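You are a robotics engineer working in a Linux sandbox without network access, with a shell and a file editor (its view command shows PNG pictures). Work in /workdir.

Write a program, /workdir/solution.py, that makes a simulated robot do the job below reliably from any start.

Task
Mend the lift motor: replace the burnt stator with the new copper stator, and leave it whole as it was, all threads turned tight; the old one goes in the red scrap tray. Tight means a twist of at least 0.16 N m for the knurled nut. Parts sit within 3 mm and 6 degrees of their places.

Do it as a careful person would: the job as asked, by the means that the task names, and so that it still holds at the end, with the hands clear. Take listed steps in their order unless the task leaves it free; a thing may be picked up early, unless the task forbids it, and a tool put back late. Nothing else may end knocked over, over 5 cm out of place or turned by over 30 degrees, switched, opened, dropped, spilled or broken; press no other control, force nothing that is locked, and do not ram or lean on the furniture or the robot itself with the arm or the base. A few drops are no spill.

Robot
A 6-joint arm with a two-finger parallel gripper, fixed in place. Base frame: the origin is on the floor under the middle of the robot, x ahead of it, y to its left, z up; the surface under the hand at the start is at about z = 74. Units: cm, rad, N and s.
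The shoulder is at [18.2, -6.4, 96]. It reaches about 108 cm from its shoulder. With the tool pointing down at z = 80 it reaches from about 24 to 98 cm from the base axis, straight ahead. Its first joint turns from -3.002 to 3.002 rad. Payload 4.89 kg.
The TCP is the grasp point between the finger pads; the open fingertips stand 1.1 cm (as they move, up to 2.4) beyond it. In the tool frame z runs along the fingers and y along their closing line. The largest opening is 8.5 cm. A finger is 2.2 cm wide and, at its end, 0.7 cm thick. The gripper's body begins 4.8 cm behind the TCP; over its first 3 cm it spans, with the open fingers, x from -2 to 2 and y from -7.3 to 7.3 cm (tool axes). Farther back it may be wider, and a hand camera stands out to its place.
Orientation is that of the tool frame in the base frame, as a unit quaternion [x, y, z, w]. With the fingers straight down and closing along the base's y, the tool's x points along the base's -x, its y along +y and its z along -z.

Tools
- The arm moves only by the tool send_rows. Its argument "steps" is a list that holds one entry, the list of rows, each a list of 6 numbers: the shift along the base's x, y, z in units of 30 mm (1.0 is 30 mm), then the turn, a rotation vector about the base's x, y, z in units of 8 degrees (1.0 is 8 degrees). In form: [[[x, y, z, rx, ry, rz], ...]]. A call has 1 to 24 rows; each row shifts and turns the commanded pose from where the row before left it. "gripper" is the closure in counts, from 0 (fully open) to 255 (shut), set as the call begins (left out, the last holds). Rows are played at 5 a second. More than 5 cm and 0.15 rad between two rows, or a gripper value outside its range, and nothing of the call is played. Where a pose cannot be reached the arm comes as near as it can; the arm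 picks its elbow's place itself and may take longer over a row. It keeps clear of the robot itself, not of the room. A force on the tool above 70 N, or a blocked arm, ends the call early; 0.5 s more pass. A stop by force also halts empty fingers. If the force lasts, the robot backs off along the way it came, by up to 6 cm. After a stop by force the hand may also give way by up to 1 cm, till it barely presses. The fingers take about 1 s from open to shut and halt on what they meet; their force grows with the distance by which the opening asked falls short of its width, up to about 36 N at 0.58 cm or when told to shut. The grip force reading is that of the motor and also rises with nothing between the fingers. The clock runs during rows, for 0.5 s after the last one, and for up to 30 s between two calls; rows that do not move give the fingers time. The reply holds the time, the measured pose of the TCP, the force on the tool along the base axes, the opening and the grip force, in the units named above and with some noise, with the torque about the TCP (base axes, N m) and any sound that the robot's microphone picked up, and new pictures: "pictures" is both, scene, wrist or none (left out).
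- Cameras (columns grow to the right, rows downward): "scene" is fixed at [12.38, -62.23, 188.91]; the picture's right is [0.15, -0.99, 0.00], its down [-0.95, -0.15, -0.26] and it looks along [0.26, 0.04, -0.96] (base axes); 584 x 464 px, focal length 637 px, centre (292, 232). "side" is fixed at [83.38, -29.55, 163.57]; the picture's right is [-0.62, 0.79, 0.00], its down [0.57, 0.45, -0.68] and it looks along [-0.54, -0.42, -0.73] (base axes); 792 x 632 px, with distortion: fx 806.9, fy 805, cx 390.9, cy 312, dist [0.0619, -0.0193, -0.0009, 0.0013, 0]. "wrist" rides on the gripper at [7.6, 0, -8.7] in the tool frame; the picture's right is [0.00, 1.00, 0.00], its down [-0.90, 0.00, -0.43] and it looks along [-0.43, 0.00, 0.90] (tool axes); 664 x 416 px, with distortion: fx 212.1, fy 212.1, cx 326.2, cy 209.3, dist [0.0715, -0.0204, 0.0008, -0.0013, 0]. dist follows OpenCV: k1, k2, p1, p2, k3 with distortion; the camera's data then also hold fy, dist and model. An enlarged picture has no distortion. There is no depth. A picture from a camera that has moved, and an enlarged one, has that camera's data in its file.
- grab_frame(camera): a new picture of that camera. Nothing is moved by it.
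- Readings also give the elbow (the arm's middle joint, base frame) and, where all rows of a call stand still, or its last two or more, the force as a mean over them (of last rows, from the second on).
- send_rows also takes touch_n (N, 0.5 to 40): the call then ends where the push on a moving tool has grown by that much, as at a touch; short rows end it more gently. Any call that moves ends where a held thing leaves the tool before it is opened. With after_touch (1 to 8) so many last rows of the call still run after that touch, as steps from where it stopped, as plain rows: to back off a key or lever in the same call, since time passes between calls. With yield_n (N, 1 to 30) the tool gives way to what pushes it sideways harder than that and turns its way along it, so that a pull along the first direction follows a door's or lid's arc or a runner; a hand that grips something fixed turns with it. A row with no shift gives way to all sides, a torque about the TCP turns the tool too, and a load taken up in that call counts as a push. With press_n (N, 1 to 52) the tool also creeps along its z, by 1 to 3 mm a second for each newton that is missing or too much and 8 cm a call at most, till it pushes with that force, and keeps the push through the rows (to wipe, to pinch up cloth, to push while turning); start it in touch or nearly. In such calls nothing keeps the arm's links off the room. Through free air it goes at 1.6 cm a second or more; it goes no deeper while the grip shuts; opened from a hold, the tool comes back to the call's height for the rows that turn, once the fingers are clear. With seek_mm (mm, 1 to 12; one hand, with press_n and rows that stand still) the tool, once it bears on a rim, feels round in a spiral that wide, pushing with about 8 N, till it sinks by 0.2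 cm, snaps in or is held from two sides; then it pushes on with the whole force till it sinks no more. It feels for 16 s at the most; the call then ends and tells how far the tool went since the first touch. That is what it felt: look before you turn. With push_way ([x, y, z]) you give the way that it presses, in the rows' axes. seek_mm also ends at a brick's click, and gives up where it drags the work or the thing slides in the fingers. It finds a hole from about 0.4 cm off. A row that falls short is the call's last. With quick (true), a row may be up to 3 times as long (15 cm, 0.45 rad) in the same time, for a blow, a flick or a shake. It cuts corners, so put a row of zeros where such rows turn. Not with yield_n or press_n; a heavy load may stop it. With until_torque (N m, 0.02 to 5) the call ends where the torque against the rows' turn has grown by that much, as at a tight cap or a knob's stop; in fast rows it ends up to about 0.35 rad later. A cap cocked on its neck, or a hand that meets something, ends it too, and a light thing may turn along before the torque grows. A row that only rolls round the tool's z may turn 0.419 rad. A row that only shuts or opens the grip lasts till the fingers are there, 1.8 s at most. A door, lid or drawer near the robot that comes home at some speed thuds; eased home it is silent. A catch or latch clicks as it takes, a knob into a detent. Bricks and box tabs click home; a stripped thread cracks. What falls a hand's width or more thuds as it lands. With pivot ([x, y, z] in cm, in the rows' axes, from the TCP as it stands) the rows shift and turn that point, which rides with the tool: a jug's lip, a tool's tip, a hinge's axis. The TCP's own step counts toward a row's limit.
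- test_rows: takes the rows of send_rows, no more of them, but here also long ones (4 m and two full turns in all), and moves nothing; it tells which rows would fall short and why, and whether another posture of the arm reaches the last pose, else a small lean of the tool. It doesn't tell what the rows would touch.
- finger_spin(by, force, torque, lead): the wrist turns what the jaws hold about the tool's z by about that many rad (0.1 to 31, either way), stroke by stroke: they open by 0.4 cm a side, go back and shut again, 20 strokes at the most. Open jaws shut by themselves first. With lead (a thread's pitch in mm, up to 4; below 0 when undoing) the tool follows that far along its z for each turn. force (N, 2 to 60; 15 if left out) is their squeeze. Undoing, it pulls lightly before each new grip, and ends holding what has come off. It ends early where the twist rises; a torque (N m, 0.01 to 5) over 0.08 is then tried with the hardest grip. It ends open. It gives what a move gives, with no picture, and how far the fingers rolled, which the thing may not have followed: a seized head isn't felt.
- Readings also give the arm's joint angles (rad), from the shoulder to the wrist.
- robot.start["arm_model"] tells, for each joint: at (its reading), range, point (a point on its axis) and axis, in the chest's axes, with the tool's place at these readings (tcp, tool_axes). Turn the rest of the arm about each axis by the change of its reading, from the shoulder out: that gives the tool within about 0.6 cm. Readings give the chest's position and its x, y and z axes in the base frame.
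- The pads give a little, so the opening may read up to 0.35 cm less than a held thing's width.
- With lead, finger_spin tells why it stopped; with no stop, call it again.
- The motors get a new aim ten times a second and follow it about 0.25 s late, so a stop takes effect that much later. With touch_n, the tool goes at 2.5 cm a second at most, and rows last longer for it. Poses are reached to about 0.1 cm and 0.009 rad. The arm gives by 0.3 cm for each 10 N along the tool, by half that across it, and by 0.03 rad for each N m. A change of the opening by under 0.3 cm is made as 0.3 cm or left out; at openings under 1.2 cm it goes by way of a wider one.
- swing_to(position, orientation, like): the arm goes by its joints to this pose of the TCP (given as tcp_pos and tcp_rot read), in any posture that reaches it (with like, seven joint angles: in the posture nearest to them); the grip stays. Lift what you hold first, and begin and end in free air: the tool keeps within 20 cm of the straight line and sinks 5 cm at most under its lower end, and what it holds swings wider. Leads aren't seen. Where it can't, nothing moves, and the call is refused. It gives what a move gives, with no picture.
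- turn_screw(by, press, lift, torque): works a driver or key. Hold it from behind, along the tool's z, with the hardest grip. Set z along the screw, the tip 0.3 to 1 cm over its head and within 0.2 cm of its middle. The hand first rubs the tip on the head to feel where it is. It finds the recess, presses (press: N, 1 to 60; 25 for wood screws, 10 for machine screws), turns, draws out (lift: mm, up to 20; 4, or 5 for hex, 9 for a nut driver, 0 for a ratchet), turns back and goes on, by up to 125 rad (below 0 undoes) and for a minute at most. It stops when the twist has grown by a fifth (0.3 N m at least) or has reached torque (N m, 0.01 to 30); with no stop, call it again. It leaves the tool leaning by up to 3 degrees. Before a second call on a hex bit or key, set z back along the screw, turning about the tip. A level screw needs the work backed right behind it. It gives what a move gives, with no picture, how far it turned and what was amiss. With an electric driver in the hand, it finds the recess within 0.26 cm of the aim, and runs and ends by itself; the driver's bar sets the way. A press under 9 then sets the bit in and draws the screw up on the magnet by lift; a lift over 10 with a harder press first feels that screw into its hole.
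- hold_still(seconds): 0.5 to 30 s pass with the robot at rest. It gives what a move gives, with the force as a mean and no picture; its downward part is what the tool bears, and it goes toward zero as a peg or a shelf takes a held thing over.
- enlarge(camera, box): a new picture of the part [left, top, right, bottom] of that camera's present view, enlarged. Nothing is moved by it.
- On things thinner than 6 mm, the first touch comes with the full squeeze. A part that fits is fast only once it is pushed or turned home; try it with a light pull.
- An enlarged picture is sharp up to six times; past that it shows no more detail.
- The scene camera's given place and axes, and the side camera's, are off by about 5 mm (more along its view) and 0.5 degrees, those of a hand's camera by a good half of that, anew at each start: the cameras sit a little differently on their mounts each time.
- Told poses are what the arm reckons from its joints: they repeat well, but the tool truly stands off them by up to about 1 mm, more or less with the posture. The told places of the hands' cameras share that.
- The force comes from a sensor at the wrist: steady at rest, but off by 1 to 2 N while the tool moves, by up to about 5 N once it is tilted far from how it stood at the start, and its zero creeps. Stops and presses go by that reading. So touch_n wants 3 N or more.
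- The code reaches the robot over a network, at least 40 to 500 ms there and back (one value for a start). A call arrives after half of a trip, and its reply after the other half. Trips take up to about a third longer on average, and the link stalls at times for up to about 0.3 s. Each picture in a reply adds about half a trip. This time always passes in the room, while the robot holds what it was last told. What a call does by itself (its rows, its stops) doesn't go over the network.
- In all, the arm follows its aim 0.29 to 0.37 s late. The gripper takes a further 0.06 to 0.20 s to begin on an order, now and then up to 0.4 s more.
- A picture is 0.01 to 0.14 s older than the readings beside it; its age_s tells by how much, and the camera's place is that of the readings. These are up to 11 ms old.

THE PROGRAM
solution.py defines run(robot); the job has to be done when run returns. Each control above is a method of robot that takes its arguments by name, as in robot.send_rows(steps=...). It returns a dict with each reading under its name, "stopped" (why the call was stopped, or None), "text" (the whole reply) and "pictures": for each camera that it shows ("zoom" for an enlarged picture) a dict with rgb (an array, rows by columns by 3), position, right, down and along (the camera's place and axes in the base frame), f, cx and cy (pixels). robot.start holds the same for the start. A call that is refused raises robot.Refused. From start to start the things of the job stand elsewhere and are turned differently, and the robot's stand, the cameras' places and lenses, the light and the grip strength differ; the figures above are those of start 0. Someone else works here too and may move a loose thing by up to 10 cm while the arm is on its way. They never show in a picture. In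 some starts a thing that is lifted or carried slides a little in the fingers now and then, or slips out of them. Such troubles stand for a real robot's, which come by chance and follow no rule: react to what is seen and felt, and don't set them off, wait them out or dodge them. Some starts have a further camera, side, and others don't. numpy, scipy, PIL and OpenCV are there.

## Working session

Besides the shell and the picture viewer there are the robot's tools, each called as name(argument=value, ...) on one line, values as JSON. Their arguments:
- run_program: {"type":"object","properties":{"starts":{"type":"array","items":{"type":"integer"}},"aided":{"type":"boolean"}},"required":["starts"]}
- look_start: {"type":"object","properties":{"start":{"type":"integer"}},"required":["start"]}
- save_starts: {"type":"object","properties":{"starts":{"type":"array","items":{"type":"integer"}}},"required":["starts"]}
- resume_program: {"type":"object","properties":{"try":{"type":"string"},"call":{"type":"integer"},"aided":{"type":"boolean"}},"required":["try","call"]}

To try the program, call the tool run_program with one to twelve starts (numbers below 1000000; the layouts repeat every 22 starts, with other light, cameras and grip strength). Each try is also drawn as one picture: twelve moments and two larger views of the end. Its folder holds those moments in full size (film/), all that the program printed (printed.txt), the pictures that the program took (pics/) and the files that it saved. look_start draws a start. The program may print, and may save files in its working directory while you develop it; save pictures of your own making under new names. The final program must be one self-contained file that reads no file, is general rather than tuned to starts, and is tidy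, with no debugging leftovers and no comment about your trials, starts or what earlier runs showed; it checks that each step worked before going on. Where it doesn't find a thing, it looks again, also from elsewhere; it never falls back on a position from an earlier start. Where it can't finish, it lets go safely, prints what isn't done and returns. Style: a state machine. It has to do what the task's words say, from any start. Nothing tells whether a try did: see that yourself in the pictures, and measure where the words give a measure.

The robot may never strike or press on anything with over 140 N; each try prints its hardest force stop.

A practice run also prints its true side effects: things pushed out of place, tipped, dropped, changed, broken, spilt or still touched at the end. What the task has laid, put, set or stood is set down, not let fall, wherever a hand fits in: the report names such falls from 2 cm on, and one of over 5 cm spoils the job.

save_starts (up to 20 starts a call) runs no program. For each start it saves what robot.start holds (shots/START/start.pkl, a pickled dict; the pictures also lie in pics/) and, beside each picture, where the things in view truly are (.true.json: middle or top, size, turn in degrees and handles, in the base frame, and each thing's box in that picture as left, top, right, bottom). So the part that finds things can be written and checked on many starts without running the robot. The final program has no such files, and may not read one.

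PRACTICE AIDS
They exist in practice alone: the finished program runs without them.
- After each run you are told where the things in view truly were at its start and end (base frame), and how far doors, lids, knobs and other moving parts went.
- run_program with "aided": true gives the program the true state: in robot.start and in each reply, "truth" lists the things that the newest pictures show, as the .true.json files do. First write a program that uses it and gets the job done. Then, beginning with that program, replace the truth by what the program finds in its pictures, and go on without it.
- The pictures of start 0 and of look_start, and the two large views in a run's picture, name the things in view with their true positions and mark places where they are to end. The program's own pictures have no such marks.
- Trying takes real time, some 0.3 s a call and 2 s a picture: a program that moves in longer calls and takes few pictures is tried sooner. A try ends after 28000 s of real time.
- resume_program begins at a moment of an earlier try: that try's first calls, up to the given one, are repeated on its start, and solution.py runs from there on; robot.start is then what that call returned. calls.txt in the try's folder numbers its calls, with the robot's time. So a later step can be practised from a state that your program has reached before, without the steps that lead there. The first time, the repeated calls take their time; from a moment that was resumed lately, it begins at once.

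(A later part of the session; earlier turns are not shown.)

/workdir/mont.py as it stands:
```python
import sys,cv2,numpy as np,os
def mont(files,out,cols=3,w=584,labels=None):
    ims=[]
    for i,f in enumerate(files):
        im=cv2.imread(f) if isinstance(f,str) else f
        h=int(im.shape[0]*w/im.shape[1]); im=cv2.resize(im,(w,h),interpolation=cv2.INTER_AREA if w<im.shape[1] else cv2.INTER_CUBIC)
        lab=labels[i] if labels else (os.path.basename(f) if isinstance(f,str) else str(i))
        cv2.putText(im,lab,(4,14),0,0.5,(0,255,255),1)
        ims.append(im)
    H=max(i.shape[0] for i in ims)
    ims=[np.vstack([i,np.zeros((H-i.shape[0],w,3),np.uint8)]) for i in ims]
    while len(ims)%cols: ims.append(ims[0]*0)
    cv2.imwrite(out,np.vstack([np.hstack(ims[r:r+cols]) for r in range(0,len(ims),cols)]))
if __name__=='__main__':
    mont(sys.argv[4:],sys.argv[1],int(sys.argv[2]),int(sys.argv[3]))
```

View /workdir/m.png

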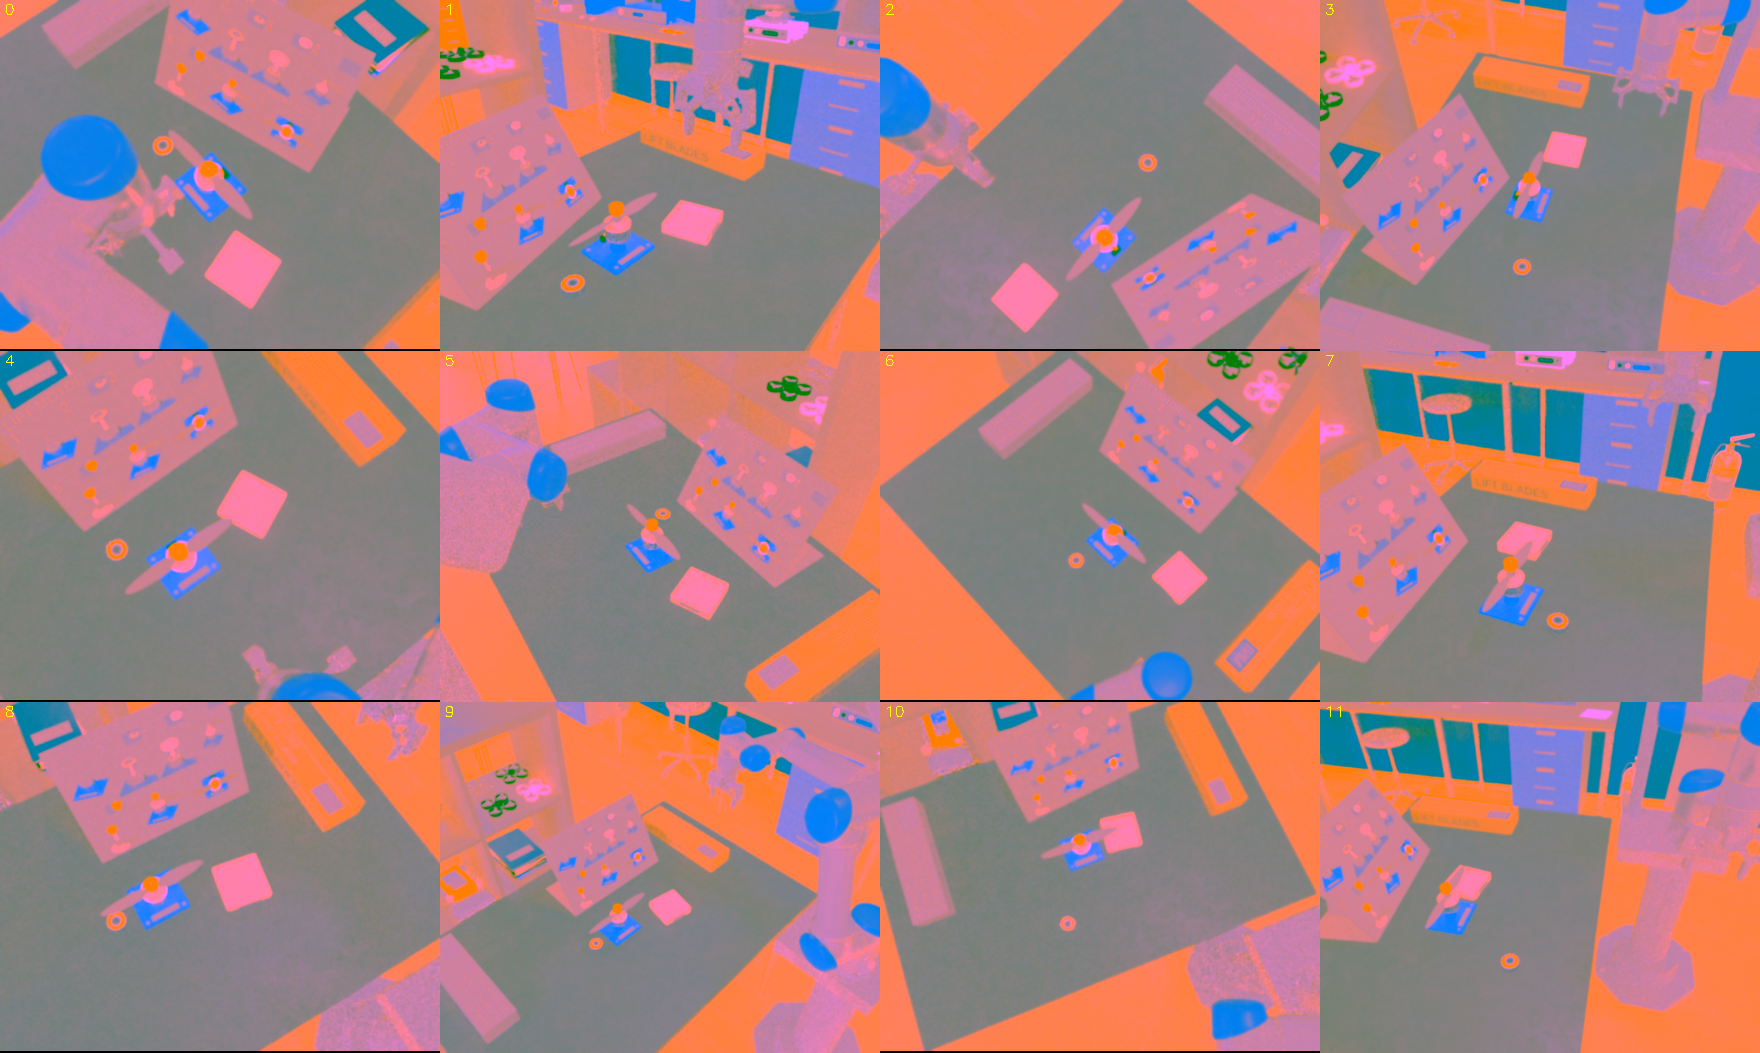

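```bash
cd /workdir && ls -la . src runs | head -100 && cat src/view.py src/fit.py
```

```text
.:
total 10608
drwxr-xr-x  7 agent agent    4096 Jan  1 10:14 .
drwxr-xr-x 22 root  root     4096 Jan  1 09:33 ..
-rw-r--r--  1 agent agent    1824 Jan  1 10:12 cal1.py
-rw-r--r--  1 agent agent    2677 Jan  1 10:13 cal2.py
-rw-r--r--  1 agent agent    1415 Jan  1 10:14 col.py
-rw-r--r--  1 agent agent     993 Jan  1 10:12 dev.py
-rw-r--r--  1 agent agent     767 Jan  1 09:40 e1.py
-rw-r--r--  1 agent agent     476 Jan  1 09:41 e2.py
-rw-r--r--  1 agent agent    1071 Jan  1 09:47 e3.py
-rw-r--r--  1 agent agent    1388 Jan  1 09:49 e4.py
-rw-r--r--  1 agent agent    1427 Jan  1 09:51 e5.py
-rw-r--r--  1 agent agent     956 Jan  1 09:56 e6.py
-rw-r--r--  1 agent agent     918 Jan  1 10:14 fix.pkl
-rw-r--r--  1 agent agent    2918 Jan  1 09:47 lib0.py
-rw-r--r--  1 agent agent 2079299 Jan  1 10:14 m.png
-rw-r--r--  1 agent agent     818 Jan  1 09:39 mont.py
-rw-r--r--  1 agent agent    1005 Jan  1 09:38 ov.py
-rw-r--r--  1 agent agent 4577740 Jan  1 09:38 ov0.png
-rw-r--r--  1 agent agent 4107323 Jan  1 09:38 ov1.png
drwxr-xr-x  2 agent agent    4096 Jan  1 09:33 pics
drwxr-xr-x 18 agent agent    4096 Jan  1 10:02 runs
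drwxr-xr-x 24 agent agent    4096 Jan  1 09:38 shots
-rw-r--r--  1 agent agent    8050 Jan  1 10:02 solution.py
drwxr-xr-x  2 agent agent    4096 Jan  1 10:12 src
drwxr-xr-x  3 agent agent    4096 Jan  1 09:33 start0

runs:
total 72
drwxr-xr-x 18 agent agent 4096 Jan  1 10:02 .
drwxr-xr-x  7 agent agent 4096 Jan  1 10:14 ..
drwxr-xr-x  4 agent agent 4096 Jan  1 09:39 003_start12
drwxr-xr-x  4 agent agent 4096 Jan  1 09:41 004_start12
drwxr-xr-x  4 agent agent 4096 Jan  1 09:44 005_start12
drwxr-xr-x  4 agent agent 4096 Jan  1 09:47 006_start12
drwxr-xr-x  4 agent agent 4096 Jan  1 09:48 007_start12
drwxr-xr-x  4 agent agent 4096 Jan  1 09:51 008_start12
drwxr-xr-x  4 agent agent 4096 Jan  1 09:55 009_start12
drwxr-xr-x  3 agent agent 4096 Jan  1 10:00 010_start12
drwxr-xr-x  4 agent agent 4096 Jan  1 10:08 011_start1
drwxr-xr-x  4 agent agent 4096 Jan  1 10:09 011_start11
drwxr-xr-x  4 agent agent 4096 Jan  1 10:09 011_start16
drwxr-xr-x  4 agent agent 4096 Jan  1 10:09 011_start18
drwxr-xr-x  4 agent agent 4096 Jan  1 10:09 011_start19
drwxr-xr-x  4 agent agent 4096 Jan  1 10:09 011_start3
drwxr-xr-x  4 agent agent 4096 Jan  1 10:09 011_start4
drwxr-xr-x  4 agent agent 4096 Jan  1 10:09 011_start8

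src:
total 32
drwxr-xr-x 2 agent agent 4096 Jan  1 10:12 .
drwxr-xr-x 7 agent agent 4096 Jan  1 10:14 ..
-rw-r--r-- 1 agent agent 4194 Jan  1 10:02 aided.py
-rw-r--r-- 1 agent agent 3856 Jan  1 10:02 arm0.py
-rw-r--r-- 1 agent agent 4924 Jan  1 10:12 fit.py
-rw-r--r-- 1 agent agent 2548 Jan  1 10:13 view.py
class View:
    """A picture with its camera; `fix` corrects what is told of it: shift, turn (camera axes), focal length."""

    def __init__(self, picture, fix=None):
        self.picture = picture
        self.rgb = np.ascontiguousarray(picture["rgb"])
        told = Rot.from_matrix([picture["right"], picture["down"], picture["along"]]).as_matrix()
        fix = np.zeros(7) if fix is None else fix
        self.origin = np.asarray(picture["position"], float) + fix[:3] @ told
        self.axes = Rot.from_rotvec(fix[3:6]).as_matrix() @ told
        self.focal = np.array([picture["f"], picture.get("fy", picture["f"])], float) * (1 + fix[6])
        self.centre = np.array([picture["cx"], picture["cy"]], float) - 0.5
        self.dist = picture.get("dist")

    def project(self, points):
        """Pixels of base-frame points; far outside the picture for points it cannot show."""
        d = (np.asarray(points, float) - self.origin) @ self.axes.T
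        xy = d[..., :2] / np.maximum(d[..., 2:], 1e-3)
        if self.dist is not None:
            k1, k2, p1, p2, k3 = self.dist
            x, y = xy[..., 0], xy[..., 1]
            r2 = np.minimum(x * x + y * y, 3.2)
            gain = 1 + r2 * (k1 + r2 * (k2 + r2 * k3))
            xy = np.stack([x * gain + 2 * p1 * x * y + p2 * (r2 + 2 * x * x),
                           y * gain + 2 * p2 * x * y + p1 * (r2 + 2 * y * y)], -1)
        return np.clip(xy * self.focal + self.centre, -9999, 9999)

    def sample(self, pixels, blur=0.0):
        """Colours at a 2-D array of pixels, and which of them lie inside the picture."""
        image = self.rgb.astype(np.float32)
        if blur > 0.3:
            image = cv2.GaussianBlur(image, (0, 0), blur)
        pixels = pixels.astype(np.float32)
        inside = ((pixels >= 0) & (pixels <= np.array(image.shape[1::-1]) - 1)).all(-1)
        return cv2.remap(image, pixels, None, cv2.INTER_LINEAR, borderMode=cv2.BORDER_REPLICATE), inside

    def scale(self, point):
        """Pixels per cm at a point."""
        return self.focal[0] / max((np.asarray(point) - self.origin) @ self.axes[2], 1e-3)

    def plan(self, middle, half, cell):
        """The level plane through `middle` as seen from straight above: rows along y, columns along x."""
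        n = round(half / cell)
        steps = np.arange(-n, n + 1) * cell
        x, y = np.meshgrid(middle[0] + steps, middle[1] + steps)
        pixels = self.project(np.dstack([x, y, np.full_like(x, middle[2])]))
        return self.sample(pixels, 0.4 * cell * self.scale(middle))
def tone(rgb, mix):
    """A mix of the logarithms of red, green and blue: unchanged by the strength of the light."""
    return np.log(np.maximum(rgb, 0) + 6.0) @ np.asarray(mix, np.float32)


def ring_points(ring, count):
    """Points of a ring in its part's axes, and the outward directions at them."""
    angle = (np.arange(count) + 0.5) * TURN / count
    out = np.stack([np.cos(angle), np.sin(angle), np.zeros(count)], 1)
    return np.array([ring.x, ring.y, ring.z]) + ring.radius * out, out


def rough_centre(view, rings, guess, radius):
    """Where, within `radius` of the guess and at its height, the rings round the axis show best."""
    cell, total = 0.04, 0.0
    rings = [ring for ring in rings if ring.x == ring.y == 0]
    margin = round(max(ring.radius for ring in rings) / cell) + 4
    for ring in rings:
        image, inside = view.plan(np.add(guess, [0, 0, ring.z]), round(radius / cell + margin) * cell, cell)
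        level = cv2.GaussianBlur(tone(image, ring.mix), (0, 0), 1.2)
        gy, gx = np.gradient(level)
        weight = inside / (np.hypot(gx, gy) + ring.step / 8)
        y, x = np.mgrid[-margin:margin + 1, -margin:margin + 1] * cell
        r = np.hypot(x, y) + 1e-9
        band = np.exp(-0.5 * ((r - ring.radius) / (1.2 * cell)) ** 2)
        band /= band.sum()
        total = total + sum(cv2.filter2D((g * weight).astype(np.float32), -1, band * axis / r)
                            for g, axis in ((gx, x), (gy, y)))
    total = total[margin:-margin, margin:-margin]
    row, column = np.unravel_index(np.argmax(total), total.shape)
    return np.add(guess, [(column - len(total) // 2) * cell, (row - len(total) // 2) * cell, 0])


def find_edges(view, ring, centre, turn, span):
    """Rays to the edge of a ring, sought within `span` of where it should be; weak edges left out."""
    points, out = ring_points(ring, int(np.clip(ring.radius * 100, 40, 140)))
    along = np.cross([0, 0, 1], out)
    steps = np.linspace(-span - 0.04, span + 0.04, 2 * round((span + 0.04) / 0.008) + 1)
    lines = points[:, None] + steps[None, :, None] * out[:, None]
    profile, seen = 0.0, True
    for side in (-0.02, 0.0, 0.02):
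        rgb, inside = view.sample(view.project(centre + (lines + side * along[:, None]) @ turn.T))
        profile, seen = profile + rgb / 3, seen & inside.all(1)
    level = gaussian_filter1d(tone(profile, ring.mix), 1.5, axis=1)
    rise = level[:, 8:] - level[:, :-8]
    slope = np.gradient(gaussian_filter1d(profile @ np.asarray(ring.mix), 2.0, axis=1), axis=1)[:, 4:-4]
    best = np.argmax(rise * np.exp(-0.5 * (steps[4:-4] / (1.2 * span)) ** 2), 1)
    near = np.abs(np.arange(rise.shape[1]) - best[:, None]) <= 4
    weight = np.maximum(slope, 0) ** 3 * near + 1e-9 * near
    where = weight @ steps[4:-4] / weight.sum(1)
    strong = seen & (rise[np.arange(len(best)), best] > ring.step)
    rays = centre + (points + where[:, None] * out) @ turn.T - view.origin
    return rays[strong], len(points)


def fit_rings(view, rings, centre, spin=0.0, free=False):
    """Fits a part's rings to the picture: its place at a known height, or with `free` its
    height and tilt too. Gives the centre, the direction of the axis and the share of edges met."""
    def pose(v):
        return centre + v[:3], (Rot.from_rotvec([v[3], v[4], 0]) * Rot.from_rotvec([0, 0, spin])).as_matrix()

    def misses(v):
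        middle, turn = pose(v)
        eye = (view.origin - middle) @ turn
        parts = []
        for ring, rays in zip(rings, edges):
            rays = rays @ turn
            hits = eye + rays * ((ring.z - eye[2]) / rays[:, 2:])
            parts.append(np.hypot(hits[:, 0] - ring.x, hits[:, 1] - ring.y) - ring.radius)
        return np.concatenate(parts)

    values = np.zeros(5)
    for span, loose in ((0.16, False), (0.10, free), (0.06, free), (0.04, free)):
        edges, counts = zip(*(find_edges(view, ring, *pose(values), span) for ring in rings))
        if sum(map(len, edges)) < 12:
            return centre, UP, 0.0
        n = 5 if loose else 2
        values[:n] = least_squares(lambda v: np.r_[misses(np.r_[v, values[n:]]), 0.02 * v], values[:n],
                                   loss="cauchy", f_scale=span / 4).x
    middle, turn = pose(values)
    return middle, turn[:, 2], np.sum(np.abs(misses(values)) < 0.035) / sum(counts)


def pattern_spin(view, centre, pattern):
    """Direction of a pattern that repeats round the axis, and how plainly it shows."""
    angle = np.arange(240) * TURN / 240
    radii = np.linspace(*pattern.radii, 8)[:, None]
    points = np.add(centre, np.dstack([radii * np.cos(angle), radii * np.sin(angle), np.zeros((8, 240))]))
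    level = tone(view.sample(view.project(points), 1.0)[0], pattern.mix).mean(0)
    level -= level.mean()
    wave = np.mean(level * np.exp(1j * pattern.count * angle))
    return np.angle(wave) / pattern.count, abs(wave) * math.sqrt(2) / (level.std() + 0.02)
```

```bash
cd /workdir && cat src/arm0.py src/aided.py dev.py
```

```text
import math, json, pickle
import numpy as np, cv2
from scipy.spatial.transform import Rotation as Rot
DOWN = Rot.from_quat([0, 1, 0, 0])
def wrap(a, p=2*math.pi): return (a + p/2) % p - p/2
def attitude(yaw, lean=0.0): return Rot.from_euler('ZY', [yaw, lean]) * DOWN
def tip(w): return math.sqrt(5.75**2-(w/2-0.55)**2)-3.3
def counts(w): return int(np.clip(round(255*(1-w/8.5)),0,255))
class Arm:
    def __init__(s, robot):
        s.robot = robot; s.now = robot.start; s.n=0; s.rebase(); s.truth={}; s.log=[]
        s.take(robot.start,'start')
    def take(s,r,tag):
        for t in r.get('truth',[]): s.truth[t['name']]=t
        s.log.append(dict(n=s.n,tag=tag,r={k:v for k,v in r.items() if k!='pictures'},pics={c:{k:v for k,v in p.items() if k!='rgb'} for c,p in r.get('pictures',{}).items()}))
    pos = property(lambda s: np.array(s.now['tcp_pos'], float))
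    rot = property(lambda s: Rot.from_quat(s.now['tcp_rot']))
    def rebase(s):
        s.aim, s.aim_rot, s.k = s.pos, s.rot, 1
        q = s.now['joint angles']; y = s.rot.as_matrix()[:, 1]
        near = q[0]-q[6]; s.yaw = near + wrap(math.atan2(-y[0], y[1]) - near)
        s.lean = math.asin(-(s.rot.as_matrix()[:2,2] @ [math.cos(s.yaw), math.sin(s.yaw)]))
    def call(s, name, tag='', **k):
        r = getattr(s.robot, name)(**k); s.n+=1; s.take(r,tag)
        if 'tcp_pos' in r:
            s.now = r
            extra=[l for l in r['text'].split('\n') if not l.startswith(('time_s','tcp_','contact_f','ft_t','width','gripper_f','joint a','elbow','chest','joints allow','stopped','mean f'))]
            print(s.n,name[:4],tag,'t',r['time_s'],r['tcp_pos'],'F',r['contact_force'],'w',r['width'],(r['stopped'] or '')[:90],*extra)
        return r
    def posture(s, pos, yaw, lean=0.0):
        m = attitude(yaw, lean).as_matrix(); a = m[:, 2]
        w = np.array(pos) - 24.2*a - [6, 0, 96]
        j1 = math.atan2(w[1], w[0]) - math.asin(13.4/np.hypot(*w[:2]))
        n = np.array([-math.sin(j1), math.cos(j1), 0]); u = np.cross(n, a); u /= np.linalg.norm(u)
        return np.linalg.norm(w + 10*u - 13.4*n), j1, math.atan2(np.cross(u, m[:, 0]) @ a, u @ m[:, 0])
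    def move(s, pos=None, yaw=None, lean=None, step=2.5, still=0, tag='', **opt):
        p0, y0, l0 = s.aim.copy(), s.yaw, s.lean
        p1 = p0 if pos is None else np.array(pos, float)
        y1 = y0 if yaw is None else s.posture(p1, yaw, l0 if lean is None else lean)[1]
        if yaw is not None: y1 += wrap(yaw - y1)
        l1 = l0 if lean is None else lean
        d = p1-p0
        n = max(1, math.ceil(np.linalg.norm(d)/step), math.ceil(math.hypot(y1-y0, l1-l0)/0.13))
        rows, prev = [], s.aim_rot
        for i in range(1, n+1):
            R = attitude(y0+(y1-y0)*i/n, l0+(l1-l0)*i/n)
            rows.append([float(v) for v in np.r_[d/n/3, (R*prev.inv()).as_rotvec()/math.radians(8)]]); prev = R
        rows += [[0.0]*6]*still
        for i in range(0, len(rows), 24):
            r = s.call('send_rows', tag, steps=[rows[i:i+24]], **opt)
            if r['stopped'] or 'out of reach' in r['text']:
                s.rebase(); return r
        s.k += 1; w = max(1/s.k, 0.15)
        s.aim = p1 + w*(s.pos-p1); s.aim_rot = Rot.from_rotvec(w*(s.rot*prev.inv()).as_rotvec())*prev
        s.yaw, s.lean = y1, l1
        return r
    def grip(s, w, rows=1): return s.call('send_rows','grip', steps=[[[0]*6]*rows], gripper=counts(w))
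    def zoom(s, p, z, tag):
        R=s.rot.as_matrix(); d=R.T@(np.array(p)-s.pos)-[7.6,0,-8.7]
        x,y,zz=d[1],d@[-.9035,0,-.4285],d@[-.4285,0,.9035]
        u,v=326+212.1*x/zz,209+212.1*y/zz; w,h=332/z,208/z
        u=np.clip(u,w,664-w); v=np.clip(v,h,416-h)
        r=s.call('enlarge',tag,camera='wrist',box=[int(u-w),int(v-h),int(u+w),int(v+h)])
        im=r['pictures']['zoom']['rgb']; s.log[-1]['png']=cv2.imencode('.png',im[...,::-1])[1]
        return r
P={'knurled nut':(2.2,3.0,0.65),'lift propeller':(1.4,2.4,-0.05),'motor bell':(3.4,5.7,0.8),'burnt stator':(2.0,4.6,0.4),'copper stator':(2.0,4.6,0.4)}
def run(robot):
    a=Arm(robot)
    try: job(a)
    except Exception as e:
        import traceback; traceback.print_exc()
    pickle.dump(a.log,open('log.pkl','wb'))
def job(a):
    C=lambda n: np.array(a.truth[n]['centre'],float)
    def rel(n,tag):
        t=a.truth[n]; print('   REL',tag,n,np.round(a.rot.inv().apply(C(n)-a.pos),2),t['yaw'],t['tilt'],t['centre'])
    m=C('knurled nut'); X,Y=m[:2]
    y0=wrap(math.radians(a.truth['lift propeller']['yaw'])-a.posture(m,0)[1],math.pi)+a.posture(m,0)[1]
    j1=a.posture(m,0)[1]; top=m+[0,0,1.1]
    a.move([a.pos[0],a.pos[1],max(a.pos[2],98)]); a.move([X,Y,98],j1,step=4); a.zoom(top,4,'cal')
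    for dy,z in ((1.6,92),(-1.6,92),(0,89)):
        a.move([X,Y,z],j1+dy); a.zoom(top,5,'cal')
    a.grip(4.5); a.move([X,Y,86.6],step=1,touch_n=8); a.zoom(top,4,'cal')
    for i in range(5):
        r=a.call('finger_spin',by=-31,force=25,torque=0.6,lead=-1.25)
        if r['stopped']: break
    a.rebase()
    e=np.array([math.cos(y0),math.sin(y0)]); nn=np.array([-e[1],e[0]])
    if nn@(np.array([6,0])-m[:2])<0: nn=-nn
    spots={'knurled nut':m[:2]+21*nn+e*6,'lift propeller':m[:2]+31*nn,'motor bell':m[:2]+21*nn-e*5}
    def held(n,tag):
        r=a.zoom(C(n)+[0,0,P[n][0]/2],3 if P[n][1]>4 else 4,'held '+n); rel(n,tag)
        return a.now['width']>1.5
    def pick(n,yaw,lean=0):
        h,w,ft=P[n]
        for k in range(3):
            a.move([*a.aim[:2],max(a.aim[2],89)]); 
            c=C(n); zz=c[2]-h/2+ft+tip(w)
            while True:
                c=C(n); a.move([c[0],c[1],max(a.aim[2],89)],yaw,lean,gripper=counts(min(8.5,w+2)),step=3)
                a.move([c[0],c[1],max(zz+7,89 if c[2]>78 else 0)]); a.zoom(c+[0,0,h/2],4,'look '+n)
                if np.linalg.norm(C(n)-c)<0.2: break
                print('   MOVED',n,c,C(n))
            a.move([c[0],c[1],zz],step=1.5,touch_n=8); a.grip(0,3)
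            if held(n,'grasp'): return
            a.grip(8.5)
    def down(n,xy,z):
        a.move([*a.aim[:2],90.5],step=1.2); 
        if not held(n,'lifted'): return False
        a.move([*xy,90.5],step=2); off=a.pos[2]-C(n)[2]+P[n][0]/2
        if not held(n,'carried'): return False
        a.move([*xy,z+off+1],step=2); a.move([*xy,z+off-1],step=0.3,touch_n=3); a.grip(min(8.5,P[n][1]+1.5)); rel(n,'down'); a.move([*xy,89]); return True
    def mount(n,z,yaw):
        a.move([*a.aim[:2],90.5],step=1.2)
        if not held(n,'lifted'): return False
        a.move([X,Y,90.5],yaw,step=2)
        if not held(n,'carried'): return False
        d=C(n)-a.pos; off=-d[2]+P[n][0]/2
        a.move([X-d[0],Y-d[1],85.9+off]); a.move([X-d[0],Y-d[1],z+off-0.5],step=0.4,touch_n=8); rel(n,'mounted')
        if a.pos[2]-off>z+0.3 and n!='knurled nut':
            a.call('send_rows','seek',steps=[[[0]*6]*3],press_n=10,seek_mm=4); a.rebase(); rel(n,'sought')
        if n!='knurled nut': a.grip(min(8.5,P[n][1]+1.5)); a.move([X,Y,91]); a.zoom([X,Y,z+P[n][0]],4,'seated '+n)
        return True
    n='knurled nut'; held(n,'off'); a.move([*a.aim[:2],90.5],step=1.2); a.move(yaw=j1)
    while not down(n,spots[n],74): pick(n,y0)
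    for n in ('lift propeller','motor bell'):
        pick(n,y0)
        while not down(n,spots[n],74): pick(n,y0)
    a.move([X,Y,91],y0); a.zoom([X,Y,80.6],4,'find')
    n='burnt stator'; pick(n,y0); tr=np.array(a.truth['red scrap tray']['top'])
    while not down(n,tr[:2],74.4): pick(n,y0)
    print('   TRAY',tr,a.truth['red scrap tray'])
    for n,z in (('copper stator',78.6),('motor bell',78.8),('lift propeller',82.2),('knurled nut',84.4)):
        for k in range(3):
            yw=y0
            if n=='copper stator':
                d=C(n)[:2]-m[:2]
                yw=y0 if abs(d@e)>abs(d@nn) and d@e<0 else y0+math.pi if abs(d@e)>abs(d@nn) else j1
                if abs(wrap(yw-j1))>2.9: yw=y0
            pick(n,yw)
            if mount(n,z,y0): break
    for i in range(5):
        r=a.call('finger_spin',by=31,force=25,torque=0.28,lead=1.25)
        if r['stopped']: break
    a.rebase(); a.move([X,Y,93]); a.zoom(top,4,'end')
import math,pickle,glob,json,numpy as np,cv2
from scipy.spatial.transform import Rotation as Rot
from scipy.optimize import least_squares
from mont import mont
exec(open('src/view.py').read())
def load(run):
    L=pickle.load(open(f'runs/{run}/log.pkl','rb')); out=[]; last=None
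    for e in L:
        if 'tcp_pos' in e['r']: last=e['r']
        if 'png' in e:
            p=dict(list(e['pics'].values())[0]); p['rgb']=cv2.imdecode(e['png'],1)[...,::-1].copy()
            out.append(dict(tag=e['tag'],pic=p,truth={t['name']:t for t in e['r'].get('truth',[])},state=last,n=e['n'],run=run))
    return out
RUNS=[f'011_start{s}' for s in (1,3,4,8,11,16,18,19)]
def u8(im): return np.clip(im,0,255).astype(np.uint8)[...,::-1].copy()
from collections import namedtuple
from scipy.ndimage import gaussian_filter1d
TURN=2*math.pi; UP=np.array([0,0,1.])
Ring=namedtuple('Ring','radius mix step z x y',defaults=(0,0,0))
Pattern=namedtuple('Pattern','count radii mix')
exec(open('src/fit.py').read())
```

View /workdir/start0/pics/000_scene.png

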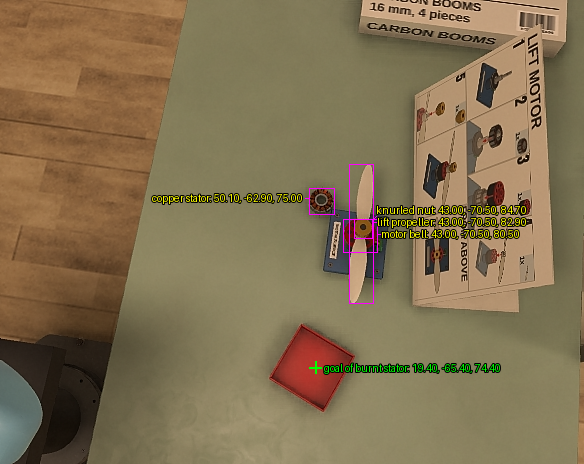

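```bash
cd /workdir && cat cal1.py cal2.py col.py; cat shots/0/pics/000_scene.true.json | head -120; ls runs/011_start1 runs/011_start1/pics | head -30
```

```text
from dev import *
NUT=[Ring(0.54,(1,0,-1),0.3),Ring(1.47,(-1,0,1),0.15)]
FIX={}
for run in RUNS:
    D=[d for d in load(run) if d['tag']=='cal']
    top=np.array(D[0]['truth']['knurled nut']['centre'])+[0,0,1.1]
    fix=np.zeros(6); p=top.copy()
    for it in range(2):
        px=[]
        for d in D:
            v=View(d['pic'],fix); c=rough_centre(v,NUT,p,1.5); c,_,q=fit_rings(v,NUT[:1],c); px.append(v.project(c))
        def res(x):
            return np.r_[np.concatenate([(View(d['pic'],x[:6]).project(np.r_[x[6:],85.8])-u)/View(d['pic']).scale(top)/0.01 for d,u in zip(D,px)]),x[:3]/0.3,x[3:6]/0.006]
        s=least_squares(res,np.r_[fix,top[:2]]); fix=s.x[:6]; p=np.r_[s.x[6:],85.8]
    FIX[run]=fix
    print(run,np.round(fix[:3],2),np.round(np.degrees(fix[3:]),2),np.round(p-top,3),np.round(s.fun[:-6],1))
pickle.dump(FIX,open('fix.pkl','wb'))
# radial profiles
def radius(v,c,ring,span=0.1):
    rays,_=find_edges(v,ring,c,np.eye(3),span); h=v.origin+rays*((c[2]+ring.z-v.origin[2])/rays[:,2:])
    r=np.hypot(h[:,0]-c[0]-ring.x,h[:,1]-c[1]-ring.y); return np.median(r)
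for name,dz,rings in (('knurled nut',0,NUT),('lift propeller',0,[Ring(0.5,(1,1,1),0.1),Ring(1.19,(-1,-1,-1),0.1)]),('motor bell',-0.6,[Ring(2.84,(-1,1,0),0.3)]),('copper stator',0,[Ring(1.17,(0,0,-1),0.2)]),('burnt stator',0,[Ring(1.17,(-1,0,0),0.2)])):
    for kind in ('look','held'):
        out=[]
        for run in RUNS:
            d=[d for d in load(run) if d['tag']==kind+' '+name]; d=d[-1] if kind=='look' else d[-3]
            t=d['truth'][name]; c=np.array(t['centre'])+[0,0,t['size'][2]/2+dz]; v=View(d['pic'],FIX[run])
            c1=rough_centre(v,rings,c,1.0); c2,_,q=fit_rings(v,rings,c1); out.append([radius(v,c2,r) for r in rings]+[q,np.linalg.norm(c2-c)])
        print(name,kind); print(np.round(np.array(out).T,3))
from dev import *
NUT=[Ring(0.525,(1,0,-1),0.3),Ring(1.46,(-1,0,1),0.15)]
FIX={}
for run in RUNS:
    D=[d for d in load(run) if d['tag']=='cal']
    top=np.array(D[0]['truth']['knurled nut']['centre'])+[0,0,1.1]
    fix=np.zeros(7); p=top.copy()
    for it in range(2):
        px=[]
        for d in D:
            v=View(d['pic'],fix); c=rough_centre(v,NUT,p,1.5); c,_,q=fit_rings(v,NUT[:1],c); px.append(v.project(c))
        def res(x):
            return np.r_[np.concatenate([(View(d['pic'],x[:7]).project(np.r_[x[7:],85.8])-u)/View(d['pic']).scale(top)/0.01 for d,u in zip(D,px)]),x[:3]/0.3,x[3:6]/0.006,(x[6]-{'16':-.013,'19':-.011,'t3':.005,'11':-.003}.get(run[-2:],0))/0.001]
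        s=least_squares(res,np.r_[fix,top[:2]]); fix=s.x[:7]; p=np.r_[s.x[7:],85.8]
    FIX[run]=fix
pickle.dump(FIX,open('fix.pkl','wb'))
def holes(R,r): return [Ring(r,(1,-1,0),0.3,0,R*math.cos(k*TURN/8),R*math.sin(k*TURN/8)) for k in range(8)]
BELLP=Pattern(8,(1.7,2.2),(-1,1,0))
for run in RUNS[:3]:
    d=[d for d in load(run) if d['tag']=='look motor bell'][-1]; v=View(d['pic'],FIX[run]); c=np.array(d['truth']['motor bell']['centre'])+[0,0,1.1]
    rim=[Ring(2.835,(-1,1,0),0.3)]; c,_,_=fit_rings(v,rim,rough_centre(v,rim,c,1)); sp,st=pattern_spin(v,c,BELLP); o=[]
    for h in holes(1.95,0.43):
        T=Rot.from_rotvec([0,0,sp]).as_matrix(); cc=c+T@[h.x,h.y,0]; r0=[Ring(0.43,h.mix,0.3)]; c2,_,_=fit_rings(v,r0,cc)
        rays,_=find_edges(v,r0[0],c2,np.eye(3),0.08); hh=v.origin+rays*((c[2]-v.origin[2])/rays[:,2:]); o.append([np.linalg.norm(c2-c),np.median(np.linalg.norm(hh-c2,axis=1))])
    print(np.round(np.degrees(sp),1),round(st,2),np.round(np.mean(o,0),3))
SH={'knurled nut':(0,NUT,None),'lift propeller':(0,[Ring(1.195,(-1,-1,-1),0.1)],None),'motor bell':(-0.6,[Ring(2.835,(-1,1,0),0.3)]+holes(1.95,0.43),BELLP),'copper stator':(0,[Ring(1.197,(0,0,-1),0.2)],Pattern(12,(1.55,2.0),(1,0,-1))),'burnt stator':(0,[Ring(1.19,(-1,0,0),0.2)],None)}
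for name,(dz,rings,pat) in SH.items():
    print(name)
    for run in RUNS:
        line=run[9:]
        for d in [d for d in load(run) if d['tag']=='held '+name][-3:]:
            t=d['truth'][name]; c=np.array(t['centre'])+[0,0,t['size'][2]/2+dz]; v=View(d['pic'],FIX[run])
            c1=rough_centre(v,rings,c,1.0); sp,st=pattern_spin(v,c1,pat) if pat else (0,0); c2,ax,q=fit_rings(v,rings,c1,sp,True)
            R=Rot.from_quat(d['state']['tcp_rot']).inv(); rel=R.apply(c2-d['state']['tcp_pos']); ax=np.degrees(R.apply(ax))
            line+=' | %5.2f %5.2f %5.2f t%4.1f %4.1f q%.2f'%(*rel,*ax[:2],q)+(' s%3.0f'%((np.degrees(sp)-t['yaw']+180/pat.count)%(360/pat.count)-180/pat.count) if pat else '')
        print(line)
from dev import *
def chroma(rgb):
    l=np.log(rgb+6.0); return np.dstack([l[...,0]-l[...,1],l[...,2]-l[...,1]])
ims=[]
for i in range(22):
    s=pickle.load(open(f'shots/{i}/start.pkl','rb'))
    T={t['name']:t for c in s['pictures'] for t in json.load(open(f'shots/{i}/pics/000_{c}.true.json'))['things']}
    line='%2d'%i
    for cam in ('scene','side'):
        v=View(s['pictures'][cam]); rgb=cv2.GaussianBlur(v.rgb.astype(np.float32),(0,0),1); ch=chroma(rgb)
        H,xe,ye=np.histogram2d(ch[...,0].ravel(),ch[...,1].ravel(),bins=[np.arange(-.4,.15,.01),np.arange(-.7,.2,.01)]); H=cv2.GaussianBlur(H,(0,0),2); a,b=np.unravel_index(H.argmax(),H.shape); t=np.array([xe[a],ye[b]])+.005
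        m=np.array(T['knurled nut']['centre']); yaw=np.radians(T['lift propeller']['yaw']); e=np.array([np.cos(yaw),np.sin(yaw),0]); n=np.array([-e[1],e[0],0])
        pts={'blade':m+7*e-[0,0,1.8],'plate':m-4.5*e-1.5*n-[0,0,9.8],'tray':T['red scrap tray']['top'],'nut':m+[0,0,1.1]+e,'card':m+20*n+e*3-[0,0,0]}
        line+=' %s %5.2f %5.2f'%(cam[:2],*t)
        if cam=='scene':
          for k,p in pts.items():
            u=v.project(p).round().astype(int).clip(0,np.array(rgb.shape[1::-1])-1); line+=' %s %5.2f %5.2f'%(k,*(ch[u[1],u[0]]-t))
        d=ch-t
        if i in (3,6,9,17,18,21): ims.append(u8(np.dstack([128+d[...,0]*600,128+0*d[...,0],128+d[...,1]*400])))
    if i%2==0: print(line)
mont(ims,'m.png',4,440)
{"time_s": 0.0, "things": [{"name": "copper stator", "centre": [50.1, -62.9, 75.0], "size": [4.6, 4.6, 2.0], "yaw": -164.0, "tilt": 0, "foot_top_z": [74.0, 76.0], "box": [309, 188, 334, 214]}, {"name": "motor bell", "centre": [43.0, -70.5, 80.5], "size": [5.7, 5.7, 3.4], "yaw": 180.0, "tilt": 0, "foot_top_z": [78.8, 82.2], "box": [343, 219, 377, 252]}, {"name": "lift propeller", "centre": [43.0, -70.5, 82.9], "size": [25.2, 2.9, 1.4], "yaw": 180.0, "tilt": 0, "foot_top_z": [82.2, 83.6], "box": [349, 164, 373, 303]}, {"name": "knurled nut", "centre": [43.0, -70.5, 84.7], "size": [3.0, 3.0, 2.2], "yaw": 180.0, "tilt": 0, "foot_top_z": [83.6, 85.8], "box": [354, 219, 372, 238]}, {"name": "red scrap tray", "top": [19.4, -65.4, 74.4], "size": [10.0, 10.0], "yaw": 157.0}, {"name": "blade carton", "centre": [-7.0, -85.5, 77.0], "size": [40.0, 11.0, 6.0], "yaw": 90.0, "tilt": 0, "foot_top_z": [74.0, 80.0]}]}runs/011_start1:
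calls.txt
film
film.png
log.pkl
pics
printed.txt
solution.py

runs/011_start1/pics:
000_scene.json
000_scene.png
000_side.json
000_side.png
000_wrist.json
000_wrist.png
003_zoom.json
003_zoom.png
006_zoom.json
006_zoom.png
010_zoom.json
010_zoom.png
012_zoom.json
012_zoom.png
016_zoom.json
016_zoom.png
023_zoom.json
023_zoom.png
027_zoom.json
027_zoom.png
```

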